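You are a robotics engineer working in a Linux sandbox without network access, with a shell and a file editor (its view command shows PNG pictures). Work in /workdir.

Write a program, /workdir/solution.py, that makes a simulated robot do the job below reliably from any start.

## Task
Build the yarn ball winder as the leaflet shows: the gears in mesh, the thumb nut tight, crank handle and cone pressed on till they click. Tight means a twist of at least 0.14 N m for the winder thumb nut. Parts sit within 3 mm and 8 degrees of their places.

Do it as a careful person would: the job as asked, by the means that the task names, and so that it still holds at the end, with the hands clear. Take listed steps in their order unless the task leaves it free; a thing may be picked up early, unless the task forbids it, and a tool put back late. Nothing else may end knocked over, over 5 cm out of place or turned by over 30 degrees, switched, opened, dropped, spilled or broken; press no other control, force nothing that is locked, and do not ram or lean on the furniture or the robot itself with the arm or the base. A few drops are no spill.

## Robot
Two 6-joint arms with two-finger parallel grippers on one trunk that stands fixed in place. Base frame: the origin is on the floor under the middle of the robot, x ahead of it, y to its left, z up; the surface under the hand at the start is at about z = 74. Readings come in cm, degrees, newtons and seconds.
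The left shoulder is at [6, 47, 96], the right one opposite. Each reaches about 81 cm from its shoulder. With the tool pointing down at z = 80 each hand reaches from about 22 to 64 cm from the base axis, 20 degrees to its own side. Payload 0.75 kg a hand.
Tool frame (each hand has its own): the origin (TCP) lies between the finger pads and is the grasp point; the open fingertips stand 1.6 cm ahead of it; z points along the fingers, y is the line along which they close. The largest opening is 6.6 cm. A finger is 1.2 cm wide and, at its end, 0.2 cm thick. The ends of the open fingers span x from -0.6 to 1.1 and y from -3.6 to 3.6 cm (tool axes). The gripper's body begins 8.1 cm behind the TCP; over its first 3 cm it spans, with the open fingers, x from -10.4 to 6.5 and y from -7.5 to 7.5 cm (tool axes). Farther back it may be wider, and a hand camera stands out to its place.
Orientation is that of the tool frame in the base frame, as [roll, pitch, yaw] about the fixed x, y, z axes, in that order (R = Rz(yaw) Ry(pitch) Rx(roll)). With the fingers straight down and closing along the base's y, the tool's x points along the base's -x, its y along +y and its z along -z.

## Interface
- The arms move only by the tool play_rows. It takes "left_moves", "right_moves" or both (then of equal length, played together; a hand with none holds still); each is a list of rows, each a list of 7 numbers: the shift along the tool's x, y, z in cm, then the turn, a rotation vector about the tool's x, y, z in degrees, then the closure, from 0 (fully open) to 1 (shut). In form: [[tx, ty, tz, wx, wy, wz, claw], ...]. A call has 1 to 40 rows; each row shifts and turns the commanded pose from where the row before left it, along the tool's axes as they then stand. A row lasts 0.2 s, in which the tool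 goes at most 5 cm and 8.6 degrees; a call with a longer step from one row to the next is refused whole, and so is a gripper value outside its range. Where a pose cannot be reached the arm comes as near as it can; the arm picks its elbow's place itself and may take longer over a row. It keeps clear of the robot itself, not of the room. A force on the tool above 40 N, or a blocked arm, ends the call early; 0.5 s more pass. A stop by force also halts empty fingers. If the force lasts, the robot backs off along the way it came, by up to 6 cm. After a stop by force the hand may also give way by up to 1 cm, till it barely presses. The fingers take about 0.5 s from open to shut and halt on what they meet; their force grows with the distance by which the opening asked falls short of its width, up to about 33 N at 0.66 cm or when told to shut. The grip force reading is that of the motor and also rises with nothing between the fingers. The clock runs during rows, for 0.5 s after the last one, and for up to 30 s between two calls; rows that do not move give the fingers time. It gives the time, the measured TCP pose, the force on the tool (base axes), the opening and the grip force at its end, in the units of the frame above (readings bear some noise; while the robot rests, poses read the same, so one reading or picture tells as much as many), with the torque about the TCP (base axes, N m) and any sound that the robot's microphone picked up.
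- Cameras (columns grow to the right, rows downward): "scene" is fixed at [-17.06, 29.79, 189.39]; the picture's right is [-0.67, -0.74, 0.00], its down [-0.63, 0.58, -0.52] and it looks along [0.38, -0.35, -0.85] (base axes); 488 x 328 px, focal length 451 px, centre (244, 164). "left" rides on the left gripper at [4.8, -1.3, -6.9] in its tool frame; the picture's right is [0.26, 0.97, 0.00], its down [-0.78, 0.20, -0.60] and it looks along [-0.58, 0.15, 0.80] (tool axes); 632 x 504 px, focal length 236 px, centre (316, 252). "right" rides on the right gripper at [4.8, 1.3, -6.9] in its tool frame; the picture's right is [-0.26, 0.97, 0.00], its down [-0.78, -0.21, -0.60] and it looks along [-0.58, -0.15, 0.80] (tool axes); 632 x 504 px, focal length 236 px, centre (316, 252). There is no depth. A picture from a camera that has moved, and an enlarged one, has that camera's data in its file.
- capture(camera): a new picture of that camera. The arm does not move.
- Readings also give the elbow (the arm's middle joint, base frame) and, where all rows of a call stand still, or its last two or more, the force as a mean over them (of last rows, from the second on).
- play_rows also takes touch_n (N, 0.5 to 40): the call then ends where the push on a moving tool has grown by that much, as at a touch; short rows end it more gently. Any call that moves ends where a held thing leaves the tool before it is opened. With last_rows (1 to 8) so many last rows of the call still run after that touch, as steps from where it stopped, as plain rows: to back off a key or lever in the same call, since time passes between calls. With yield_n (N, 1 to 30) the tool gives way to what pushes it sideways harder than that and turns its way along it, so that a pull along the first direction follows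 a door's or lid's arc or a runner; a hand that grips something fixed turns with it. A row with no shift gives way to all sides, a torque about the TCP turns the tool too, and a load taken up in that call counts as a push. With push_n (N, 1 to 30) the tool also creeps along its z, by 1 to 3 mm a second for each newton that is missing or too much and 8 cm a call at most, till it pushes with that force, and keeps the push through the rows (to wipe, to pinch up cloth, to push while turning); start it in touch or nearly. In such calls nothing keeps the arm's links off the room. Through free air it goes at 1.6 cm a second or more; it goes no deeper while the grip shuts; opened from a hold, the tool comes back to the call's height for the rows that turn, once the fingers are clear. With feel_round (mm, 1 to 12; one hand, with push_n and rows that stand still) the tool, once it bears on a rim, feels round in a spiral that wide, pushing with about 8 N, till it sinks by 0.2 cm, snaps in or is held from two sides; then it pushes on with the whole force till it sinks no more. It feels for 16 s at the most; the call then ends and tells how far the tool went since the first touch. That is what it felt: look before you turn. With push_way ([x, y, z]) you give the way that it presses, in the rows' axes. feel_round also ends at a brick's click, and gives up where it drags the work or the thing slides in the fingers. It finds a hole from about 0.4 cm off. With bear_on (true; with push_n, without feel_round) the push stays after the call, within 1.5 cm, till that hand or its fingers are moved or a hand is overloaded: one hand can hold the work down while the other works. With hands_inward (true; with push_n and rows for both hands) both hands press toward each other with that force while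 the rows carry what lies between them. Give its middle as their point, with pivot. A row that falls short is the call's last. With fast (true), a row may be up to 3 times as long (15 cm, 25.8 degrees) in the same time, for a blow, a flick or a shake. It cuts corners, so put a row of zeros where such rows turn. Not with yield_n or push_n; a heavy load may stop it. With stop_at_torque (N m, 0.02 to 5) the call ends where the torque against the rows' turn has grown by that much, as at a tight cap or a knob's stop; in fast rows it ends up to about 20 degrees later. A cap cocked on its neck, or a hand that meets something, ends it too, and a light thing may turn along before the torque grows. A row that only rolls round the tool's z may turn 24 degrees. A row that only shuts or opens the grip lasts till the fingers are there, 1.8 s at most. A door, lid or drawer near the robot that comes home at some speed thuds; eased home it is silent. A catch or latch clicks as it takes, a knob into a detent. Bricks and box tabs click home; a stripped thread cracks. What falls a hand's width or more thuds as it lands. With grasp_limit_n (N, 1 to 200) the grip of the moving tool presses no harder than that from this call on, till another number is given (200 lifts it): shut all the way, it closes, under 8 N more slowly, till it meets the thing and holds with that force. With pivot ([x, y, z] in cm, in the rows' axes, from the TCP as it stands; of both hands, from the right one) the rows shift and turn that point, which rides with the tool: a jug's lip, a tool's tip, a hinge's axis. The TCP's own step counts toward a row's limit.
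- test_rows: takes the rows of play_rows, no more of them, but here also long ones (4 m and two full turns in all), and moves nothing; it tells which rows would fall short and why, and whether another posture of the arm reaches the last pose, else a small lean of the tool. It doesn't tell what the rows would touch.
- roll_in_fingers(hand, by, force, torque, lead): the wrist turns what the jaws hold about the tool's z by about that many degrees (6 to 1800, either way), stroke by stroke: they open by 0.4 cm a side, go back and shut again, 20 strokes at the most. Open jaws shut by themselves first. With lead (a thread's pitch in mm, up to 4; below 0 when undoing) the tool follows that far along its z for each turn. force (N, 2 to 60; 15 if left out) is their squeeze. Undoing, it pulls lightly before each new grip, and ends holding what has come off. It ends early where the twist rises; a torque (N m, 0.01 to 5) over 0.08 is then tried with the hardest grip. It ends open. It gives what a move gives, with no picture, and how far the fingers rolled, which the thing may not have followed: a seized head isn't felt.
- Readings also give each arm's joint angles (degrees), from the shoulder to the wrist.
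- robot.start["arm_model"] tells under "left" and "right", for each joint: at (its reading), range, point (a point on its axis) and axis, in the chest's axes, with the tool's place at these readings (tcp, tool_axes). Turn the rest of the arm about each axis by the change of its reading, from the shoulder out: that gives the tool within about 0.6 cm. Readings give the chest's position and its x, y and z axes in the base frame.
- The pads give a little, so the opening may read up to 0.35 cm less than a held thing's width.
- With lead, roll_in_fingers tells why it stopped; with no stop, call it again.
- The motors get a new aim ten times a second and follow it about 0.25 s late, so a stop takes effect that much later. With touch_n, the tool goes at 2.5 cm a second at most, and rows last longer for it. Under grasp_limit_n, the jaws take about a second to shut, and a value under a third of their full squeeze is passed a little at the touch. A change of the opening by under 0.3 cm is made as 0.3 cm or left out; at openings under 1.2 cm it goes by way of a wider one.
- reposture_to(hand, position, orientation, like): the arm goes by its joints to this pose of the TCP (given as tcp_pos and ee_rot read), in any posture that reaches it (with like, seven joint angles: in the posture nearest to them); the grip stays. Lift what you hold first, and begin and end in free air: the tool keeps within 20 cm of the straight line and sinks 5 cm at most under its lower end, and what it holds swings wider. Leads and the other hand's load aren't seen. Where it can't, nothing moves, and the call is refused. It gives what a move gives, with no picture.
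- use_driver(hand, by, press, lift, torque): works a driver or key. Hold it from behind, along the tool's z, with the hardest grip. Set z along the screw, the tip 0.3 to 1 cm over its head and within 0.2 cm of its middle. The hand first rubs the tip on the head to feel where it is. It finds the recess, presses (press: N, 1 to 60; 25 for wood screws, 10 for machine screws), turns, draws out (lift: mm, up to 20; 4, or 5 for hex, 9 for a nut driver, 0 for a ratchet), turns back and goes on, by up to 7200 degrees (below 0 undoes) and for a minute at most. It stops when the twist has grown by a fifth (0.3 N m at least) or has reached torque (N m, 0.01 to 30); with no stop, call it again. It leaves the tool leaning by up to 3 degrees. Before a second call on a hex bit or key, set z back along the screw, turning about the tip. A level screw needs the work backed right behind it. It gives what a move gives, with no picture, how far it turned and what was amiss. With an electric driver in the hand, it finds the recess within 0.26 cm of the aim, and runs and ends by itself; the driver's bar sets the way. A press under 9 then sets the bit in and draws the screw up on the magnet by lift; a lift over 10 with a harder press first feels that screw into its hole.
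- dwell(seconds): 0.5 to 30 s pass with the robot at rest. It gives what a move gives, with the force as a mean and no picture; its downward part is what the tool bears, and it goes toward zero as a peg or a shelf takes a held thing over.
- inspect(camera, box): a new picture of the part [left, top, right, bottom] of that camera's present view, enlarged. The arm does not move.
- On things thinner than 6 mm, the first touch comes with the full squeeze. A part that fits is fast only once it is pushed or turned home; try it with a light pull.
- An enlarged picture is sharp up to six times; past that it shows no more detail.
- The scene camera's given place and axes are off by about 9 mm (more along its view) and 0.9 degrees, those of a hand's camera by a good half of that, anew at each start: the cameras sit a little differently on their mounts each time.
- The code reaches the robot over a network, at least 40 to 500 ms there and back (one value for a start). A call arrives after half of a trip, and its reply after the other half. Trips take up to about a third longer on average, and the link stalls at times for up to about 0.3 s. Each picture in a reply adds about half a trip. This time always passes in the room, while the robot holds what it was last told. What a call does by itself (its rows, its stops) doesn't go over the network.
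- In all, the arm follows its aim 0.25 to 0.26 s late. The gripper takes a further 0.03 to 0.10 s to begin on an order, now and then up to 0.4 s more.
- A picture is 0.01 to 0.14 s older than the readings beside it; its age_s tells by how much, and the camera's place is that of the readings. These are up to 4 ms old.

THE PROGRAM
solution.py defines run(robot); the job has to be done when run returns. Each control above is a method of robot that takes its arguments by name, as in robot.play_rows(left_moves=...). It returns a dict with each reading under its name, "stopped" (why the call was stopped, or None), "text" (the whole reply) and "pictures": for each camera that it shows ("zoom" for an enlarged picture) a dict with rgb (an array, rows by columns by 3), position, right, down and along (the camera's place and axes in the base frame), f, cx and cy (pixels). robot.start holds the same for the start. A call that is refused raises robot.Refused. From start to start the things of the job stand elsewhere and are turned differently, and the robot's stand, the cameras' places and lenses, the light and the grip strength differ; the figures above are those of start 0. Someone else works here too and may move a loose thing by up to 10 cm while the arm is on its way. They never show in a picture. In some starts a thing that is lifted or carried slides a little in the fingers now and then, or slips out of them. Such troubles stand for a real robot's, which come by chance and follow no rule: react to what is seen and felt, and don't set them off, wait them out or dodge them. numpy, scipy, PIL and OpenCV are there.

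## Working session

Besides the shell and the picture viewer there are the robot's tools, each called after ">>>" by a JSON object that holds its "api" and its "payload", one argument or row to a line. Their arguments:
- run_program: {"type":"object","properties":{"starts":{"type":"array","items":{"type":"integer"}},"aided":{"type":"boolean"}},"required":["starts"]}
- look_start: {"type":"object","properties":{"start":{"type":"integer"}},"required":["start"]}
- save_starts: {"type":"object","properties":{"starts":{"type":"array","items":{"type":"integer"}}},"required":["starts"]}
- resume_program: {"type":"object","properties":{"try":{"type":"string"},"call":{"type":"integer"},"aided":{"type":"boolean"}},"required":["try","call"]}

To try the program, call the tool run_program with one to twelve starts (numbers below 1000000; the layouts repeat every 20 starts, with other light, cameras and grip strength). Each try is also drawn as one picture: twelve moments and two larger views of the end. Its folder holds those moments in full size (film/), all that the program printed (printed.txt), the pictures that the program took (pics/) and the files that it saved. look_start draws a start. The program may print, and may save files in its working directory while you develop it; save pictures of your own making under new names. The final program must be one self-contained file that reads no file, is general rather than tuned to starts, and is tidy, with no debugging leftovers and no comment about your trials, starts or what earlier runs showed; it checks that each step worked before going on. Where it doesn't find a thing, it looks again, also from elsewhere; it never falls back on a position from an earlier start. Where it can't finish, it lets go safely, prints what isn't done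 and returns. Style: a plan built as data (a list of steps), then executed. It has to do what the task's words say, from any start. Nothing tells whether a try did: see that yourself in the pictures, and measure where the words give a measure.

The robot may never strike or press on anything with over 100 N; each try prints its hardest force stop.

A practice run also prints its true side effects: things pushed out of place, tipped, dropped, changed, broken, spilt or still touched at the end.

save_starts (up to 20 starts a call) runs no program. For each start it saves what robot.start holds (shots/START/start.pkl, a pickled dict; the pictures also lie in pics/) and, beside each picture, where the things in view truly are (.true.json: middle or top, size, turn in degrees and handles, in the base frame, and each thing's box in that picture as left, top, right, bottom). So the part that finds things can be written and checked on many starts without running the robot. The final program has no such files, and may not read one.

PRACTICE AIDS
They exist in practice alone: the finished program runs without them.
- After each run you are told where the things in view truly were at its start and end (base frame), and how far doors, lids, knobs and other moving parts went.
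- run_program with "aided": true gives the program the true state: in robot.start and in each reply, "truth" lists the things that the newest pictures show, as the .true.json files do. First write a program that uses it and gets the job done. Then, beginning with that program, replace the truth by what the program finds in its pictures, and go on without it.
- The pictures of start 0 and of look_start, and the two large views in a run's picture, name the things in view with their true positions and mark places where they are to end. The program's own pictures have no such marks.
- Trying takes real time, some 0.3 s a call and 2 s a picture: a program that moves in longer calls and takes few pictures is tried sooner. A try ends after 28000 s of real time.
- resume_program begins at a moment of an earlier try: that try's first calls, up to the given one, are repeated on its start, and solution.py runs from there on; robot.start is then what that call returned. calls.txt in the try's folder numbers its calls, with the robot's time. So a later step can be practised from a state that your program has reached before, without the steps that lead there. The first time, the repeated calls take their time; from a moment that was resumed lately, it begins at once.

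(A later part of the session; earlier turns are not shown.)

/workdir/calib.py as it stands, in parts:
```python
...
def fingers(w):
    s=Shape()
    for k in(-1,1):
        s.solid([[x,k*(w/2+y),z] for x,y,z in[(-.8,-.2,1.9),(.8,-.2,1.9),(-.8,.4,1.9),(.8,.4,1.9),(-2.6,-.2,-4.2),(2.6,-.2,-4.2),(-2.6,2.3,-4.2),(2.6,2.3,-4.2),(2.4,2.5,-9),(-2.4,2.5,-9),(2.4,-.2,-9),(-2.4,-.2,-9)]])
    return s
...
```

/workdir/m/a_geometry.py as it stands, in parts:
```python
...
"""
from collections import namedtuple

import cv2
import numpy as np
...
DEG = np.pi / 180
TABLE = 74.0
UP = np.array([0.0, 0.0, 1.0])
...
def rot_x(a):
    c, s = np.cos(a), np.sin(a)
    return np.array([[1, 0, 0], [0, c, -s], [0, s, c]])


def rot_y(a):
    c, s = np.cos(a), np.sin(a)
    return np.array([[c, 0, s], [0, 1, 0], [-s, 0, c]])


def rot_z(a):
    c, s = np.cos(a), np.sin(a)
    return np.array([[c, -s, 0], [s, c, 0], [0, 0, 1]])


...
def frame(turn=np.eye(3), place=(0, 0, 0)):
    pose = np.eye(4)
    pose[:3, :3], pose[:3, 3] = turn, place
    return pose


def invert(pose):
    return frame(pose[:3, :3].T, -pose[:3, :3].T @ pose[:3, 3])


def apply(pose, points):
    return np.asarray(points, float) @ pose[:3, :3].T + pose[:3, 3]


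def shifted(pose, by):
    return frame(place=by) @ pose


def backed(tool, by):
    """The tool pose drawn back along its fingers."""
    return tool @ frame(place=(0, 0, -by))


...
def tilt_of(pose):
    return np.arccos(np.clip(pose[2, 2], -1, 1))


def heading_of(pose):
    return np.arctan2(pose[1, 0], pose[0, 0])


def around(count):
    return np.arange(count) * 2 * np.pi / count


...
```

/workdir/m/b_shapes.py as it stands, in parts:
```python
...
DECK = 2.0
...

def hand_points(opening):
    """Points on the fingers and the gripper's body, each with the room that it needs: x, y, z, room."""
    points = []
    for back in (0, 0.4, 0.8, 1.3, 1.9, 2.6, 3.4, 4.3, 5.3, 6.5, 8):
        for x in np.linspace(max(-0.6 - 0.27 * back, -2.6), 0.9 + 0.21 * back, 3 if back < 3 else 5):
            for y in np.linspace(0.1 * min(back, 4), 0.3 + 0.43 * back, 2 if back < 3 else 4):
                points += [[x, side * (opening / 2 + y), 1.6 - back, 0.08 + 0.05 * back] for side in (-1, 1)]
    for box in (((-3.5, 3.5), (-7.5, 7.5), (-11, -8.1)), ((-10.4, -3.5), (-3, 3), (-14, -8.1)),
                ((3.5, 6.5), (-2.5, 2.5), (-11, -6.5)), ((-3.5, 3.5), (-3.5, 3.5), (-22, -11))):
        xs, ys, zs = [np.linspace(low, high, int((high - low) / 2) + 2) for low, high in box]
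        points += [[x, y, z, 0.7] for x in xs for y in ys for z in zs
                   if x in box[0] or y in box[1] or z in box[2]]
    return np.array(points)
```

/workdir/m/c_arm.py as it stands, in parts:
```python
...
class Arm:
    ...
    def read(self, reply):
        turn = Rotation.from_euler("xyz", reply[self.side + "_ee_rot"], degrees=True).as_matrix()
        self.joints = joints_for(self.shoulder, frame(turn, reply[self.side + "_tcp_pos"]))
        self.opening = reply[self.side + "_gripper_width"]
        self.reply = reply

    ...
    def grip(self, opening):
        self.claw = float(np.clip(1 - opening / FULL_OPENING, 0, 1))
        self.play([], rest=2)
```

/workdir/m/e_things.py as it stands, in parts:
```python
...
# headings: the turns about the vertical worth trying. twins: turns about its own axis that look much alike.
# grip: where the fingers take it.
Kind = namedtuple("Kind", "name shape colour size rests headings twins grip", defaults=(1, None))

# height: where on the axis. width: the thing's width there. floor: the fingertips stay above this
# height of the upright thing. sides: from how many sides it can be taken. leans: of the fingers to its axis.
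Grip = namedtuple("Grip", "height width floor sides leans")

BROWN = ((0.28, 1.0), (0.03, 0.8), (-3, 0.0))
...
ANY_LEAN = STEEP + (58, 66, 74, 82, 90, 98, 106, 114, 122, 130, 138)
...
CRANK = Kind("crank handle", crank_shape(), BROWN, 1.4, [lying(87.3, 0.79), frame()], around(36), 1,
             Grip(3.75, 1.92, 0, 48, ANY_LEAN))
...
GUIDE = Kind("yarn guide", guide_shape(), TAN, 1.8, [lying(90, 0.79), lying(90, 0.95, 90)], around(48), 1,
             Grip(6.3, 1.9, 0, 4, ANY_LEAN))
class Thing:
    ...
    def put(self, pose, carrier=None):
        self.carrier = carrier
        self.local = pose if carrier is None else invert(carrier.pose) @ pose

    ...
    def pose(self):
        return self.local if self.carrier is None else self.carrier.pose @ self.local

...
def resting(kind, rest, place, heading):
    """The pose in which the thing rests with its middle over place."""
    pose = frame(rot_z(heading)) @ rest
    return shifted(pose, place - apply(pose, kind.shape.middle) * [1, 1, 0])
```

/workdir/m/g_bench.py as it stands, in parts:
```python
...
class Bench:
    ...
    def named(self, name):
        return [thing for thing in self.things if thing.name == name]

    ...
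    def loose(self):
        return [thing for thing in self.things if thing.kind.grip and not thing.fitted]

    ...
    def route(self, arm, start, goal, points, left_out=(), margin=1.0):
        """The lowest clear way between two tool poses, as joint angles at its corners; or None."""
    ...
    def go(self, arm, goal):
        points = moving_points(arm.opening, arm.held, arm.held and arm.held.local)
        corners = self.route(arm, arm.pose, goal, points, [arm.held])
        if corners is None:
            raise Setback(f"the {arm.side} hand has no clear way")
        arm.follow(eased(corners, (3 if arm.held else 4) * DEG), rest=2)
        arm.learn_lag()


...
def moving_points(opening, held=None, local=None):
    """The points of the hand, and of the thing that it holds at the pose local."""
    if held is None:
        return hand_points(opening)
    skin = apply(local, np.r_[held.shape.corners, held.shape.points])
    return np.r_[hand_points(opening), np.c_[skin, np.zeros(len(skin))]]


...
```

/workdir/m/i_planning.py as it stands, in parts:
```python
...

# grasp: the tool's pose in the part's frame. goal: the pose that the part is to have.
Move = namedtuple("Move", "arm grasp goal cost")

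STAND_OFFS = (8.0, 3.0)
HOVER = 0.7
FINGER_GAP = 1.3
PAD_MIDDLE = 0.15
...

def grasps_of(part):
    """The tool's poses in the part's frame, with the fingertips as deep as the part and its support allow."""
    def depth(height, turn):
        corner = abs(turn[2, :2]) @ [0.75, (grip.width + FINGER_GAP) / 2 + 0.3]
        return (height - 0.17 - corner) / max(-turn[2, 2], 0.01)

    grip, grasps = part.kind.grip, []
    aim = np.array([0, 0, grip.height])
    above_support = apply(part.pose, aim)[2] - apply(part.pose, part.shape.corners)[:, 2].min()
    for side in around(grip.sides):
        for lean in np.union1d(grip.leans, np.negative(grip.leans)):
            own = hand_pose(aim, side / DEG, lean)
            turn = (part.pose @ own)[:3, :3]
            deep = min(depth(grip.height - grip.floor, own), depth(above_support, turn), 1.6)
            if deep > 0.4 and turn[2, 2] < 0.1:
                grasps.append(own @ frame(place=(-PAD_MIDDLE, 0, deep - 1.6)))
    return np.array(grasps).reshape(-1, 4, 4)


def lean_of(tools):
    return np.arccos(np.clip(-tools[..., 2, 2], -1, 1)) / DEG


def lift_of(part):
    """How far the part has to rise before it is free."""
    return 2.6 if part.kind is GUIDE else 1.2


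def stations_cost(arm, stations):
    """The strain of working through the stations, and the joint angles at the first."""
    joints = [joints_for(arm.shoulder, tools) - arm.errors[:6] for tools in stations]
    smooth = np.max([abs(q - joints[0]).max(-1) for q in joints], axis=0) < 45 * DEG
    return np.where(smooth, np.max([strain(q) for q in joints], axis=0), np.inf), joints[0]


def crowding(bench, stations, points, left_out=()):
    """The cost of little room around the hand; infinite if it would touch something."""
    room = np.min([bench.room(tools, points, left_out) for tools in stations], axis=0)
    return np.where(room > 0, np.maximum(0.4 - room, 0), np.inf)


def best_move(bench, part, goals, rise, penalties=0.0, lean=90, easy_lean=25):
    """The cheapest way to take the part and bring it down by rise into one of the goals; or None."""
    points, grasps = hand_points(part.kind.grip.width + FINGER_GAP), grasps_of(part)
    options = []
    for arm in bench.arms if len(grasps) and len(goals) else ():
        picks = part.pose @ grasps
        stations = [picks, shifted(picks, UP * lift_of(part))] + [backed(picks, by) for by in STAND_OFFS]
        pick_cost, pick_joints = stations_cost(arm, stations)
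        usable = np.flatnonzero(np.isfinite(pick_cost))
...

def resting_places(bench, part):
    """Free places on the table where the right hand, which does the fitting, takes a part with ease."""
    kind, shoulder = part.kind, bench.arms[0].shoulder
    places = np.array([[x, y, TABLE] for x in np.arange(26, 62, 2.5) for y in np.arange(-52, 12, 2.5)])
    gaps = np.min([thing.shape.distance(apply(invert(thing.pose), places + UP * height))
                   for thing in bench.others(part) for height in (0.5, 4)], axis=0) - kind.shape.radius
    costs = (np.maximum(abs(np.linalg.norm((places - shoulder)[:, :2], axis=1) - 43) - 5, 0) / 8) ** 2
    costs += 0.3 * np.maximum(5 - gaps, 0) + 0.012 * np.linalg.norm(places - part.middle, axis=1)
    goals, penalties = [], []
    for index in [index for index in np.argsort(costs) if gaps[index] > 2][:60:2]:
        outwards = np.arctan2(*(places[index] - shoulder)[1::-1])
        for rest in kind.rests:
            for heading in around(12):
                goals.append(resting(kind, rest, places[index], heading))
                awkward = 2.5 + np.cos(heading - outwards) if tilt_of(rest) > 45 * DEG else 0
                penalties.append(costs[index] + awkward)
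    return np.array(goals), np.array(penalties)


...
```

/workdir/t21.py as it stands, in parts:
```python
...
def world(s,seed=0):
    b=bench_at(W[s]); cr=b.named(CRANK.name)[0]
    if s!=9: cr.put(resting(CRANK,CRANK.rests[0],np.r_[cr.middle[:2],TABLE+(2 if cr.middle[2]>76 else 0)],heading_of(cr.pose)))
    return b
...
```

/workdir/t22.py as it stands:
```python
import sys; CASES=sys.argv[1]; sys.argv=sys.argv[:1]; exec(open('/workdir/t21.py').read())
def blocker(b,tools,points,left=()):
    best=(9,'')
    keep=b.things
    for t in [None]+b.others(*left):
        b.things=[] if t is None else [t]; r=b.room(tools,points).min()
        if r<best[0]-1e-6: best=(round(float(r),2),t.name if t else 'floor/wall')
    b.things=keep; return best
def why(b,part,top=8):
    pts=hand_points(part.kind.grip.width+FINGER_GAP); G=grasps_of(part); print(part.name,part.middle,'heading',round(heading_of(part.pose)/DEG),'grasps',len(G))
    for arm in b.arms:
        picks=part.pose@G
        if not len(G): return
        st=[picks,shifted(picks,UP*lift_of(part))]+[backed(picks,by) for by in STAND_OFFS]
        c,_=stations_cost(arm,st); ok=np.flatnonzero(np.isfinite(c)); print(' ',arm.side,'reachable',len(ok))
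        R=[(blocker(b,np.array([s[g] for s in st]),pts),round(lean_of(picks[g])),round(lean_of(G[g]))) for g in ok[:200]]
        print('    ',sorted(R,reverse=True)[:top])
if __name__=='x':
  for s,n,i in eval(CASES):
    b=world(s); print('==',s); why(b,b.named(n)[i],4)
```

View /workdir/v/m.png

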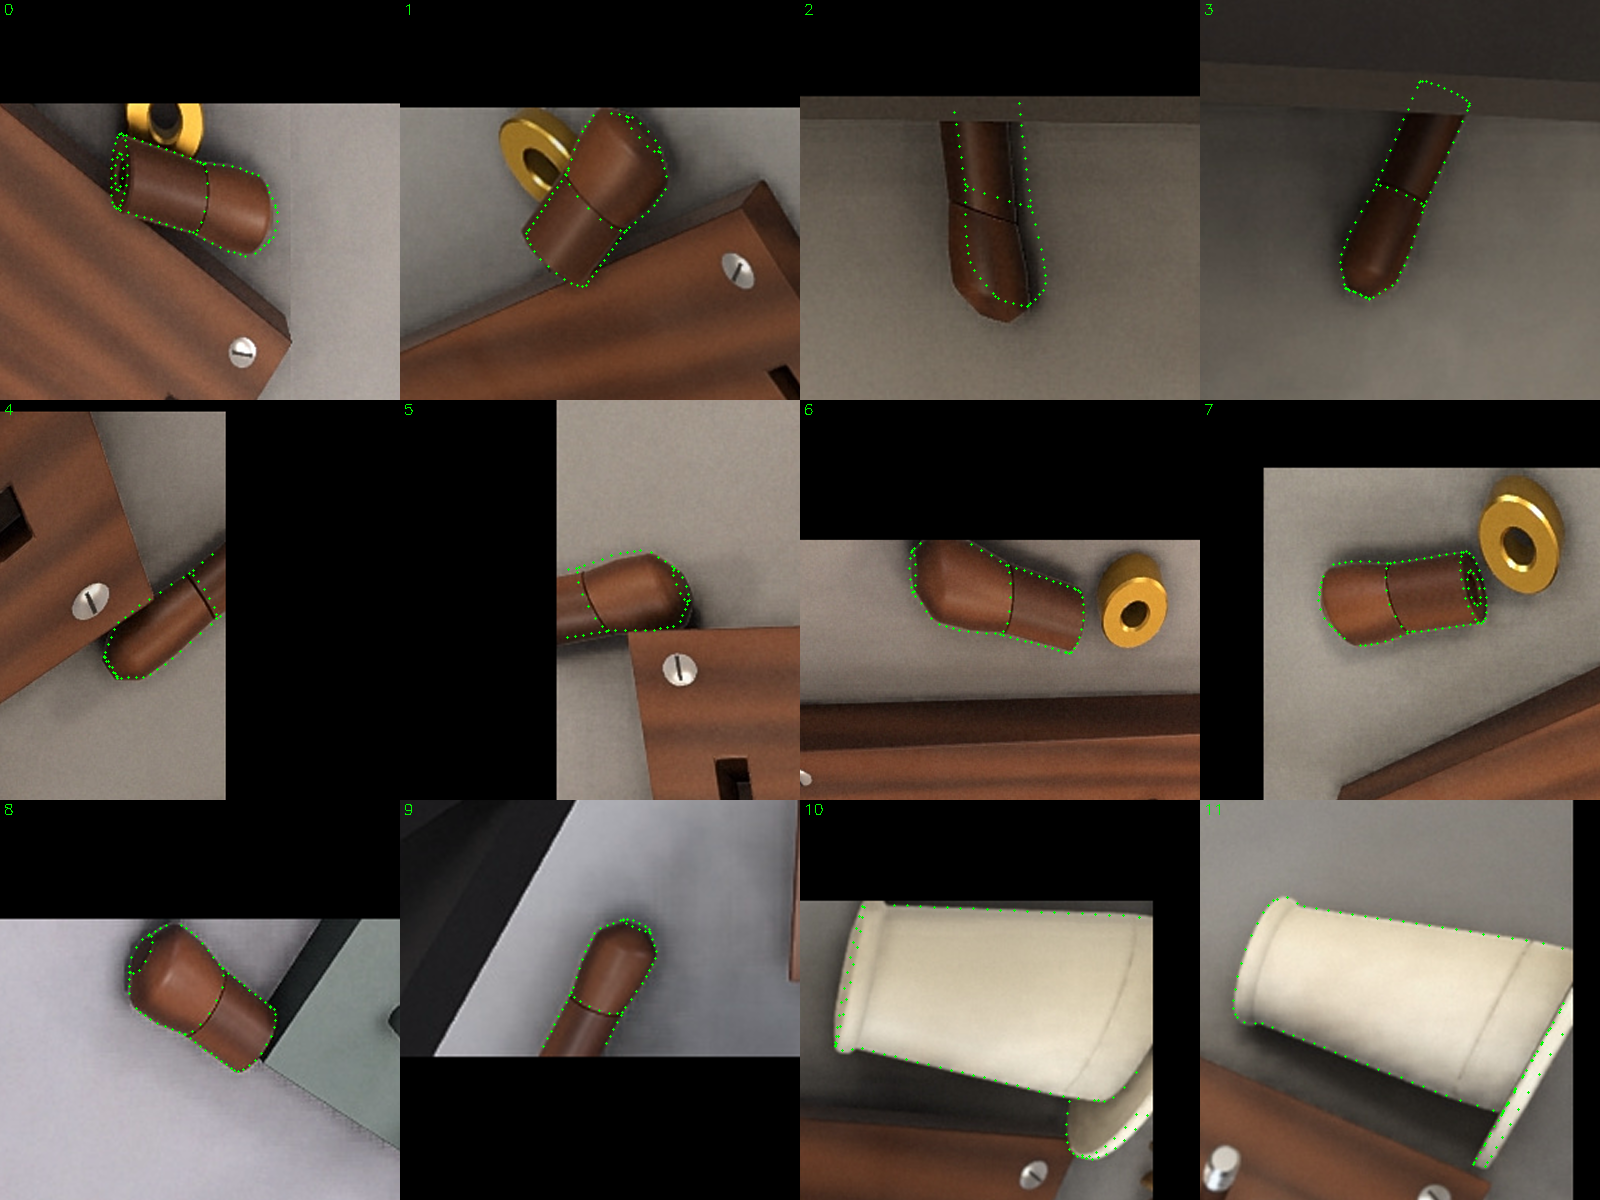

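```bash
cd /workdir && python - <<'E'
p='m/e_things.py'; s=open(p).read()
s=s.replace("# grip: where the fingers take it.","# grips: where the fingers may take it.").replace("headings twins grip\", defaults=(1, None))","headings twins grips\", defaults=(1, ()))")
s=s.replace('''leans: of the fingers to its axis.
Grip = namedtuple("Grip", "height width floor sides leans")''','''leans: of the fingers to its axis.
# A grip without leans takes the thing by its two ends.
Grip = namedtuple("Grip", "height width floor sides leans")''')
import re
s=re.sub(r"(Grip\([0-9][^()]*\))\)",r"[\1])",s)
s=s.replace("[Grip(3.75, 1.92, 0, 48, ANY_LEAN)]","[Grip(3.75, 1.92, 0, 48, ANY_LEAN), Grip(2.45, 4.9, -9, 48, ())]")
s+='''

def levelled(kind, pose):
    """The same pose of a lying round thing, but rolled so that its y axis is level."""
    if kind is GUIDE or tilt_of(pose) < 45 * DEG:
        return pose
    return frame(rot_z(np.arctan2(pose[1, 2], pose[0, 2])) @ rot_y(tilt_of(pose)), pose[:3, 3])


def at_rest(kind, pose):
    """The pose of resting on the table or on the base that is very near this one; or None."""
    middle = apply(pose, kind.shape.middle)
    for rest in kind.rests:
        for height in (TABLE, TABLE + DECK):
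            turn = pose[:3, :3] @ rest[:3, :3].T
            near = resting(kind, rest, np.r_[middle[:2], height], heading_of(turn))
            if tilt_of(turn) < 8 * DEG and abs(apply(near, kind.shape.middle)[2] - middle[2]) < 0.7:
                return near
    return None
'''
open(p,'w').write(s)
p='m/g_bench.py'; s=open(p).read(); s=s.replace("thing.kind.grip and","thing.kind.grips and"); open(p,'w').write(s)
p='m/b_shapes.py'; s=open(p).read()
s=s.replace("int((high - low) / 2) + 2)","int((high - low) / 1.4) + 2)").replace("[[x, y, z, 0.7] for x in xs","[[x, y, z, 0.4] for x in xs").replace("((-3.5, 3.5), (-3.5, 3.5), (-22, -11))","((-3.5, 3.5), (-3.5, 3.5), (-22, -12))")
s=s.replace("def hand_points(opening):","@cache\ndef hand_points(opening):")
open(p,'w').write(s)
p='m/a_geometry.py'; s=open(p).read(); s=s.replace("from collections import namedtuple\n","from collections import namedtuple\nfrom functools import cache\n"); open(p,'w').write(s)
p='m/i_planning.py'; s=open(p).read()
a=s.index("def grasps_of(part):"); e=s.index("def lean_of(")
s=s[:a]+'''def grasps_of(part, grip, opening):
    """The tool's poses in the part's frame, with the fingertips as deep as the part and its support allow."""
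    def depth(height, tool):
        corner = abs(tool[2, :2]) @ [0.75, opening / 2 + 0.3]
        return (height - 0.17 - corner) / max(-tool[2, 2], 0.01)

    aim = np.array([0, 0, grip.height])
    above_support = apply(part.pose, aim)[2] - apply(part.pose, part.shape.corners)[:, 2].min()
    turns = [rot_y(np.pi - lean * DEG) for lean in np.union1d(grip.leans, np.negative(grip.leans))]
    turns = turns or [rot_x(side * DEG) for side in (-92, -88, 88, 92)]
    grasps = []
    for side in around(grip.sides):
        for turn in turns:
            own = frame(rot_z(side) @ turn, aim)
            deep = min(depth(grip.height - grip.floor, own), depth(above_support, part.pose @ own), 1.6)
            if deep > (0.4 if grip.leans else 0.2) and (part.pose @ own)[2, 2] < 0.1:
                grasps.append(own @ frame(place=(-PAD_MIDDLE, 0, deep - 1.6)))
    return np.array(grasps).reshape(-1, 4, 4)


'''+s[e:]
a=s.index("def best_move("); e=s.index("def resting_places(")
s=s[:a]+'''def moves_by(bench, arm, part, grip, gap, goals, rise, penalties, lean, easy_lean):
    """The moves of this arm with this grip that are in reach, and clear of everything where the part is taken."""
    opening = grip.width + gap
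    points, grasps = hand_points(opening), grasps_of(part, grip, opening)
    if not len(grasps):
        return []
    picks = part.pose @ grasps
    stations = [picks, shifted(picks, UP * lift_of(part))] + [backed(picks, by) for by in STAND_OFFS]
    pick_cost, pick_joints = stations_cost(arm, stations)
    usable = np.isfinite(pick_cost)
    if usable.any():
        pick_cost[usable] += crowding(bench, [tools[usable] for tools in stations], points)
    moves, outermost = [], points[ConvexHull(points[:, :3]).vertices]
    for g in np.flatnonzero(np.isfinite(pick_cost)):
        tools = goals @ grasps[g]
        lowest = (tools[:, 2, :3] @ outermost[:, :3].T - outermost[:, 3]).min(1) + tools[:, 2, 3]
        cost, joints = stations_cost(arm, [tools, shifted(tools, UP * (rise + HOVER)), backed(tools, 4)])
        cost += np.where((lean_of(tools) < lean + 1) & (lowest > bench.floor), (lean_of(tools) / easy_lean) ** 2, np.inf)
        cost += 0.7 * pick_cost[g] + (lean_of(picks[g]) / 60) ** 2 + 0.03 * abs(joints - pick_joints[g]).sum(-1)
        cost += penalties + (0 if grip.leans else 1)
        moves += [Move(arm, grasps[g], grip.width, opening, goals[k], cost[k])
                  for k in np.argsort(cost)[:40] if np.isfinite(cost[k])]
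    return moves


def best_move(bench, part, goals, rise, penalties=0.0, lean=90, easy_lean=25):
    """The cheapest way to take the part and bring it down by rise into one of the goals; or None."""
    for gap in FINGER_GAPS if len(goals) else ():
        moves = [move for arm in bench.arms for grip in part.kind.grips
                 for move in moves_by(bench, arm, part, grip, gap, goals, rise, penalties, lean, easy_lean)]
        best, routes = None, 0
        for move in sorted(moves, key=lambda option: option.cost)[:1500]:
            if routes > 25 or (best and move.cost > best.cost - 0.02):
                break
            tool = move.goal @ move.grasp
            hover = shifted(tool, UP * (rise + HOVER))
            stations = [np.array([tool, hover, backed(tool, 4)])]
            cost = move.cost + crowding(bench, stations, hand_points(move.opening), [part]).max()
            if cost < (best.cost - 0.02 if best else np.inf):
                routes += 1
                lifted = shifted(part.pose @ move.grasp, UP * lift_of(part))
                if bench.route(move.arm, lifted, hover, moving_points(move.width, part, invert(move.grasp)), [part]):
                    best = move._replace(cost=cost)
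        if best:
            return best
    return None


'''+s[e:]
s=s.replace("FINGER_GAP = 1.3","FINGER_GAPS = (1.3, 0.6)")
s=s.replace('''# grasp: the tool's pose in the part's frame. goal: the pose that the part is to have.
Move = namedtuple("Move", "arm grasp goal cost")''','''# grasp: the tool's pose in the part's frame. width: the part's, between the fingers.
# opening: that of the fingers as they come and go. goal: the pose that the part is to have.
Move = namedtuple("Move", "arm grasp width opening goal cost")''')
open(p,'w').write(s)
p='m/g_bench.py'; s=open(p).read()
s=s.replace("points = moving_points(arm.opening, arm.held","points = moving_points(round(arm.opening, 1), arm.held"); open(p,'w').write(s)
s=open('t21.py').read()
s=s.replace("    if s!=9: cr.put(resting(CRANK,CRANK.rests[0],np.r_[cr.middle[:2],TABLE+(2 if cr.middle[2]>76 else 0)],heading_of(cr.pose)))","    for t in(cr,b.named('cone')[0]):\n        t.put(levelled(t.kind,t.pose)); r=at_rest(t.kind,t.pose)\n        if r is not None: t.put(r)")
open('t21.py','w').write(s)
s=open('t22.py').read()
s=s.replace("def why(b,part,top=8):\n    pts=hand_points(part.kind.grip.width+FINGER_GAP); G=grasps_of(part);","def why(b,part,top=8):\n  for grip in part.kind.grips:\n    pts=hand_points(grip.width+.6); G=grasps_of(part,grip,grip.width+.6);")
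open('t22.py','w').write(s)
E
sed -n '/^SPACER =/,/^class Thing/p' m/e_things.py; (python t21.py "range(0,20,2)" > /tmp/a.txt 2>&1 &) ; timeout 560 python t21.py "range(1,20,2)"; sleep 15; cat /tmp/a.txt
```

```text
SPACER = Kind("spacer", spacer_shape(), BRASS, 1.1, UPRIGHT, [0], 1, [Grip(1.0, 2.2, 0, 24, STEEP)])
NUT = Kind("thumb nut", nut_shape(), BLACK, 1.4, UPRIGHT, [0], 1, [Grip(1.2, 2.8, 0.1, 24, STEEP)])
SMALL_GEAR = Kind("small gear", small_gear_shape(), RED, 2.8, UPRIGHT, around(70)[:5], 1,
                  [Grip(2.15, 3.2, 1.0, 28, STEEP)])
LARGE_GEAR = Kind("large gear", large_gear_shape(), TAN, 6.3, UPRIGHT, around(128)[:4], 32,
                  [Grip(2.4, 3.0, 1.05, 32, STEEP)])
CRANK = Kind("crank handle", crank_shape(), BROWN, 1.4, [lying(87.3, 0.79), frame()], around(36), 1,
             [Grip(3.75, 1.92, 0, 48, ANY_LEAN), Grip(2.45, 4.9, -9, 48, ())])
CONE = Kind("cone", cone_shape(), CREAM, 3.2, [lying(102, 3.42), frame()], around(48), 1,
            [Grip(6.2, 3.42, 0, 36, ANY_LEAN)])
GUIDE = Kind("yarn guide", guide_shape(), TAN, 1.8, [lying(90, 0.79), lying(90, 0.95, 90)], around(48), 1,
             [Grip(6.3, 1.9, 0, 4, ANY_LEAN)])


class Thing:
1 spacer:R16/16(1.9) spacer:L8/8^R0/0(0.6) large :R0/0(0.4) small :R32/32^R8/8(0.6) thumb :R0/0(1.2) crank :L35/52^R0/0(0.2) cone:R10/10_R53/52(5.6) yarn g:L24/24(1.9) 38s
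3 spacer:R8/8(0.9) spacer:R8/8(1.1) large :R0/0(0.4) small :R16/16(1.4) thumb :R0/0(0.4) crank :FAIL cone:R4/4_R53/52(5.7) yarn g:L24/24(1.8) 14s
5 spacer:R8/8(1.2) spacer:L24/24^R0/0(0.8) large :R0/0(0.5) small :FAIL thumb :R0/0(0.9) crank :R1/1_R29/58(6.6) cone:R56/46(4.7) yarn g:L40/40(4.2) 19s
7 spacer:R8/8(0.8) spacer:R16/16(1.4) large :R8/8(0.6) small :L8/8^R0/0(0.6) thumb :R0/0(0.2) crank :FAIL cone:R53/52(6.3) yarn g:L24/24(1.9) 20s
9 clear spacer:R8/8(1.0) spacer:L24/24^R0/0(0.6) large :R0/0(0.4) small :R8/8(0.6) thumb :R0/0(0.7) crank :R41/46(4.5) cone:R56/46(4.8) yarn g:L24/24(2.3) 20s
11 clear spacer:R0/0(0.6) spacer:R0/0(0.6) large :R1/0(0.4) small :R8/8(0.6) thumb :R0/0(0.3) crank :R13/74(9.8) cone:R4/4_R57/52(6.1) yarn g:L25/24(1.9) 28s
13 spacer:R8/8(0.8) spacer:R0/0(0.6) large :R0/0(0.3) small :R8/8(0.6) thumb :R0/0(0.2) crank :R11/11_R41/46^R0/0(0.3) cone:R44/58^R8/8(0.4) yarn g:L24/24(2.0) 29s
15 spacer:R8/8(0.9) spacer:L16/16^R0/0(0.6) large :R0/0(0.3) small :R0/0(0.4) thumb :R8/8^R0/0(0.1) crank :L41/46^R0/0(0.2) cone:FAIL yarn g:L16/16(0.9) 35s
17 spacer:R8/8(1.1) spacer:FAIL large :R0/0(0.5) small :L1/0^R8/8(0.9) thumb :R0/0(0.3) crank :R35/52^R8/8(0.6) cone:R56/46(4.9) yarn g:L40/40(4.4) 42s
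19 spacer:R0/0(0.7) spacer:L0/0^R0/0(0.6) large :R8/8(0.7) small :R8/8(0.7) thumb :R0/0(0.1) crank :L35/52^R0/0(0.2) cone:R57/52(6.0) yarn g:L16/16(1.0) 27s
0 clear spacer:R8/8(0.8) spacer:R16/16(1.6) large :R0/0(0.3) small :R16/16(1.2) thumb :R0/0(0.3) crank :R0/0(0.2) cone:R50/52^R0/0(0.1) yarn g:L8/8(0.4) 21s
2 spacer:R0/0(0.5) spacer:R8/8(0.9) large :R0/0(0.4) small :R24/24(2.0) thumb :R0/0(0.3) crank :R41/46(5.0) cone:R51/52(5.4) yarn g:L15/16(1.0) 54s
4 spacer:R0/0(0.7) spacer:R32/32^R0/0(0.6) large :R0/0(0.3) small :R0/0(0.5) thumb :R24/24^R0/0(0.1) crank :R29/58^R0/0(0.2) cone:FAIL yarn g:L40/40(4.0) 33s
6 spacer:R0/0(0.8) spacer:L0/0^R0/0(0.5) large :R0/0(0.3) small :R8/8(1.0) thumb :R16/16^R0/0(0.1) crank :R41/46(4.7) cone:R57/52(6.1) yarn g:L16/16(0.9) 23s
8 spacer:R0/0(0.7) spacer:R8/8(0.9) large :R0/0(0.3) small :R8/8(0.7) thumb :R0/0^R0/0(0.1) crank :L13/13_R21/66(7.7) cone:R36/66^R0/0(0.1) yarn g:L32/32(2.6) 43s
10 spacer:R0/0(0.6) spacer:R8/8(0.7) large :R0/0(0.3) small :R0/0(0.4) thumb :R0/0(0.1) crank :R35/52^R0/0(0.2) cone:R45/58^R0/0(0.1) yarn g:L16/16(1.6) 40s
12 spacer:R0/0(0.6) spacer:R0/0(0.7) large :R0/0(0.5) small :R32/32^R0/0(0.4) thumb :R0/0(0.1) crank :R21/66(7.7) cone:R51/52(5.6) yarn g:FAIL 20s
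14 spacer:L16/16^R8/8(0.9) spacer:L32/32^R0/0(0.6) large :R0/0(0.4) small :R8/8(0.7) thumb :R0/0(1.0) crank :L41/46^R0/0(0.2) cone:R45/58^R8/8(0.3) yarn g:L24/24(1.7) 37s
16 spacer:R0/0(0.7) spacer:R8/8(0.9) large :R0/0(0.3) small :R0/0(0.4) thumb :R0/0(0.1) crank :R21/66(7.4) cone:R44/58^R0/0(0.1) yarn g:L24/24(2.0) 15s
```

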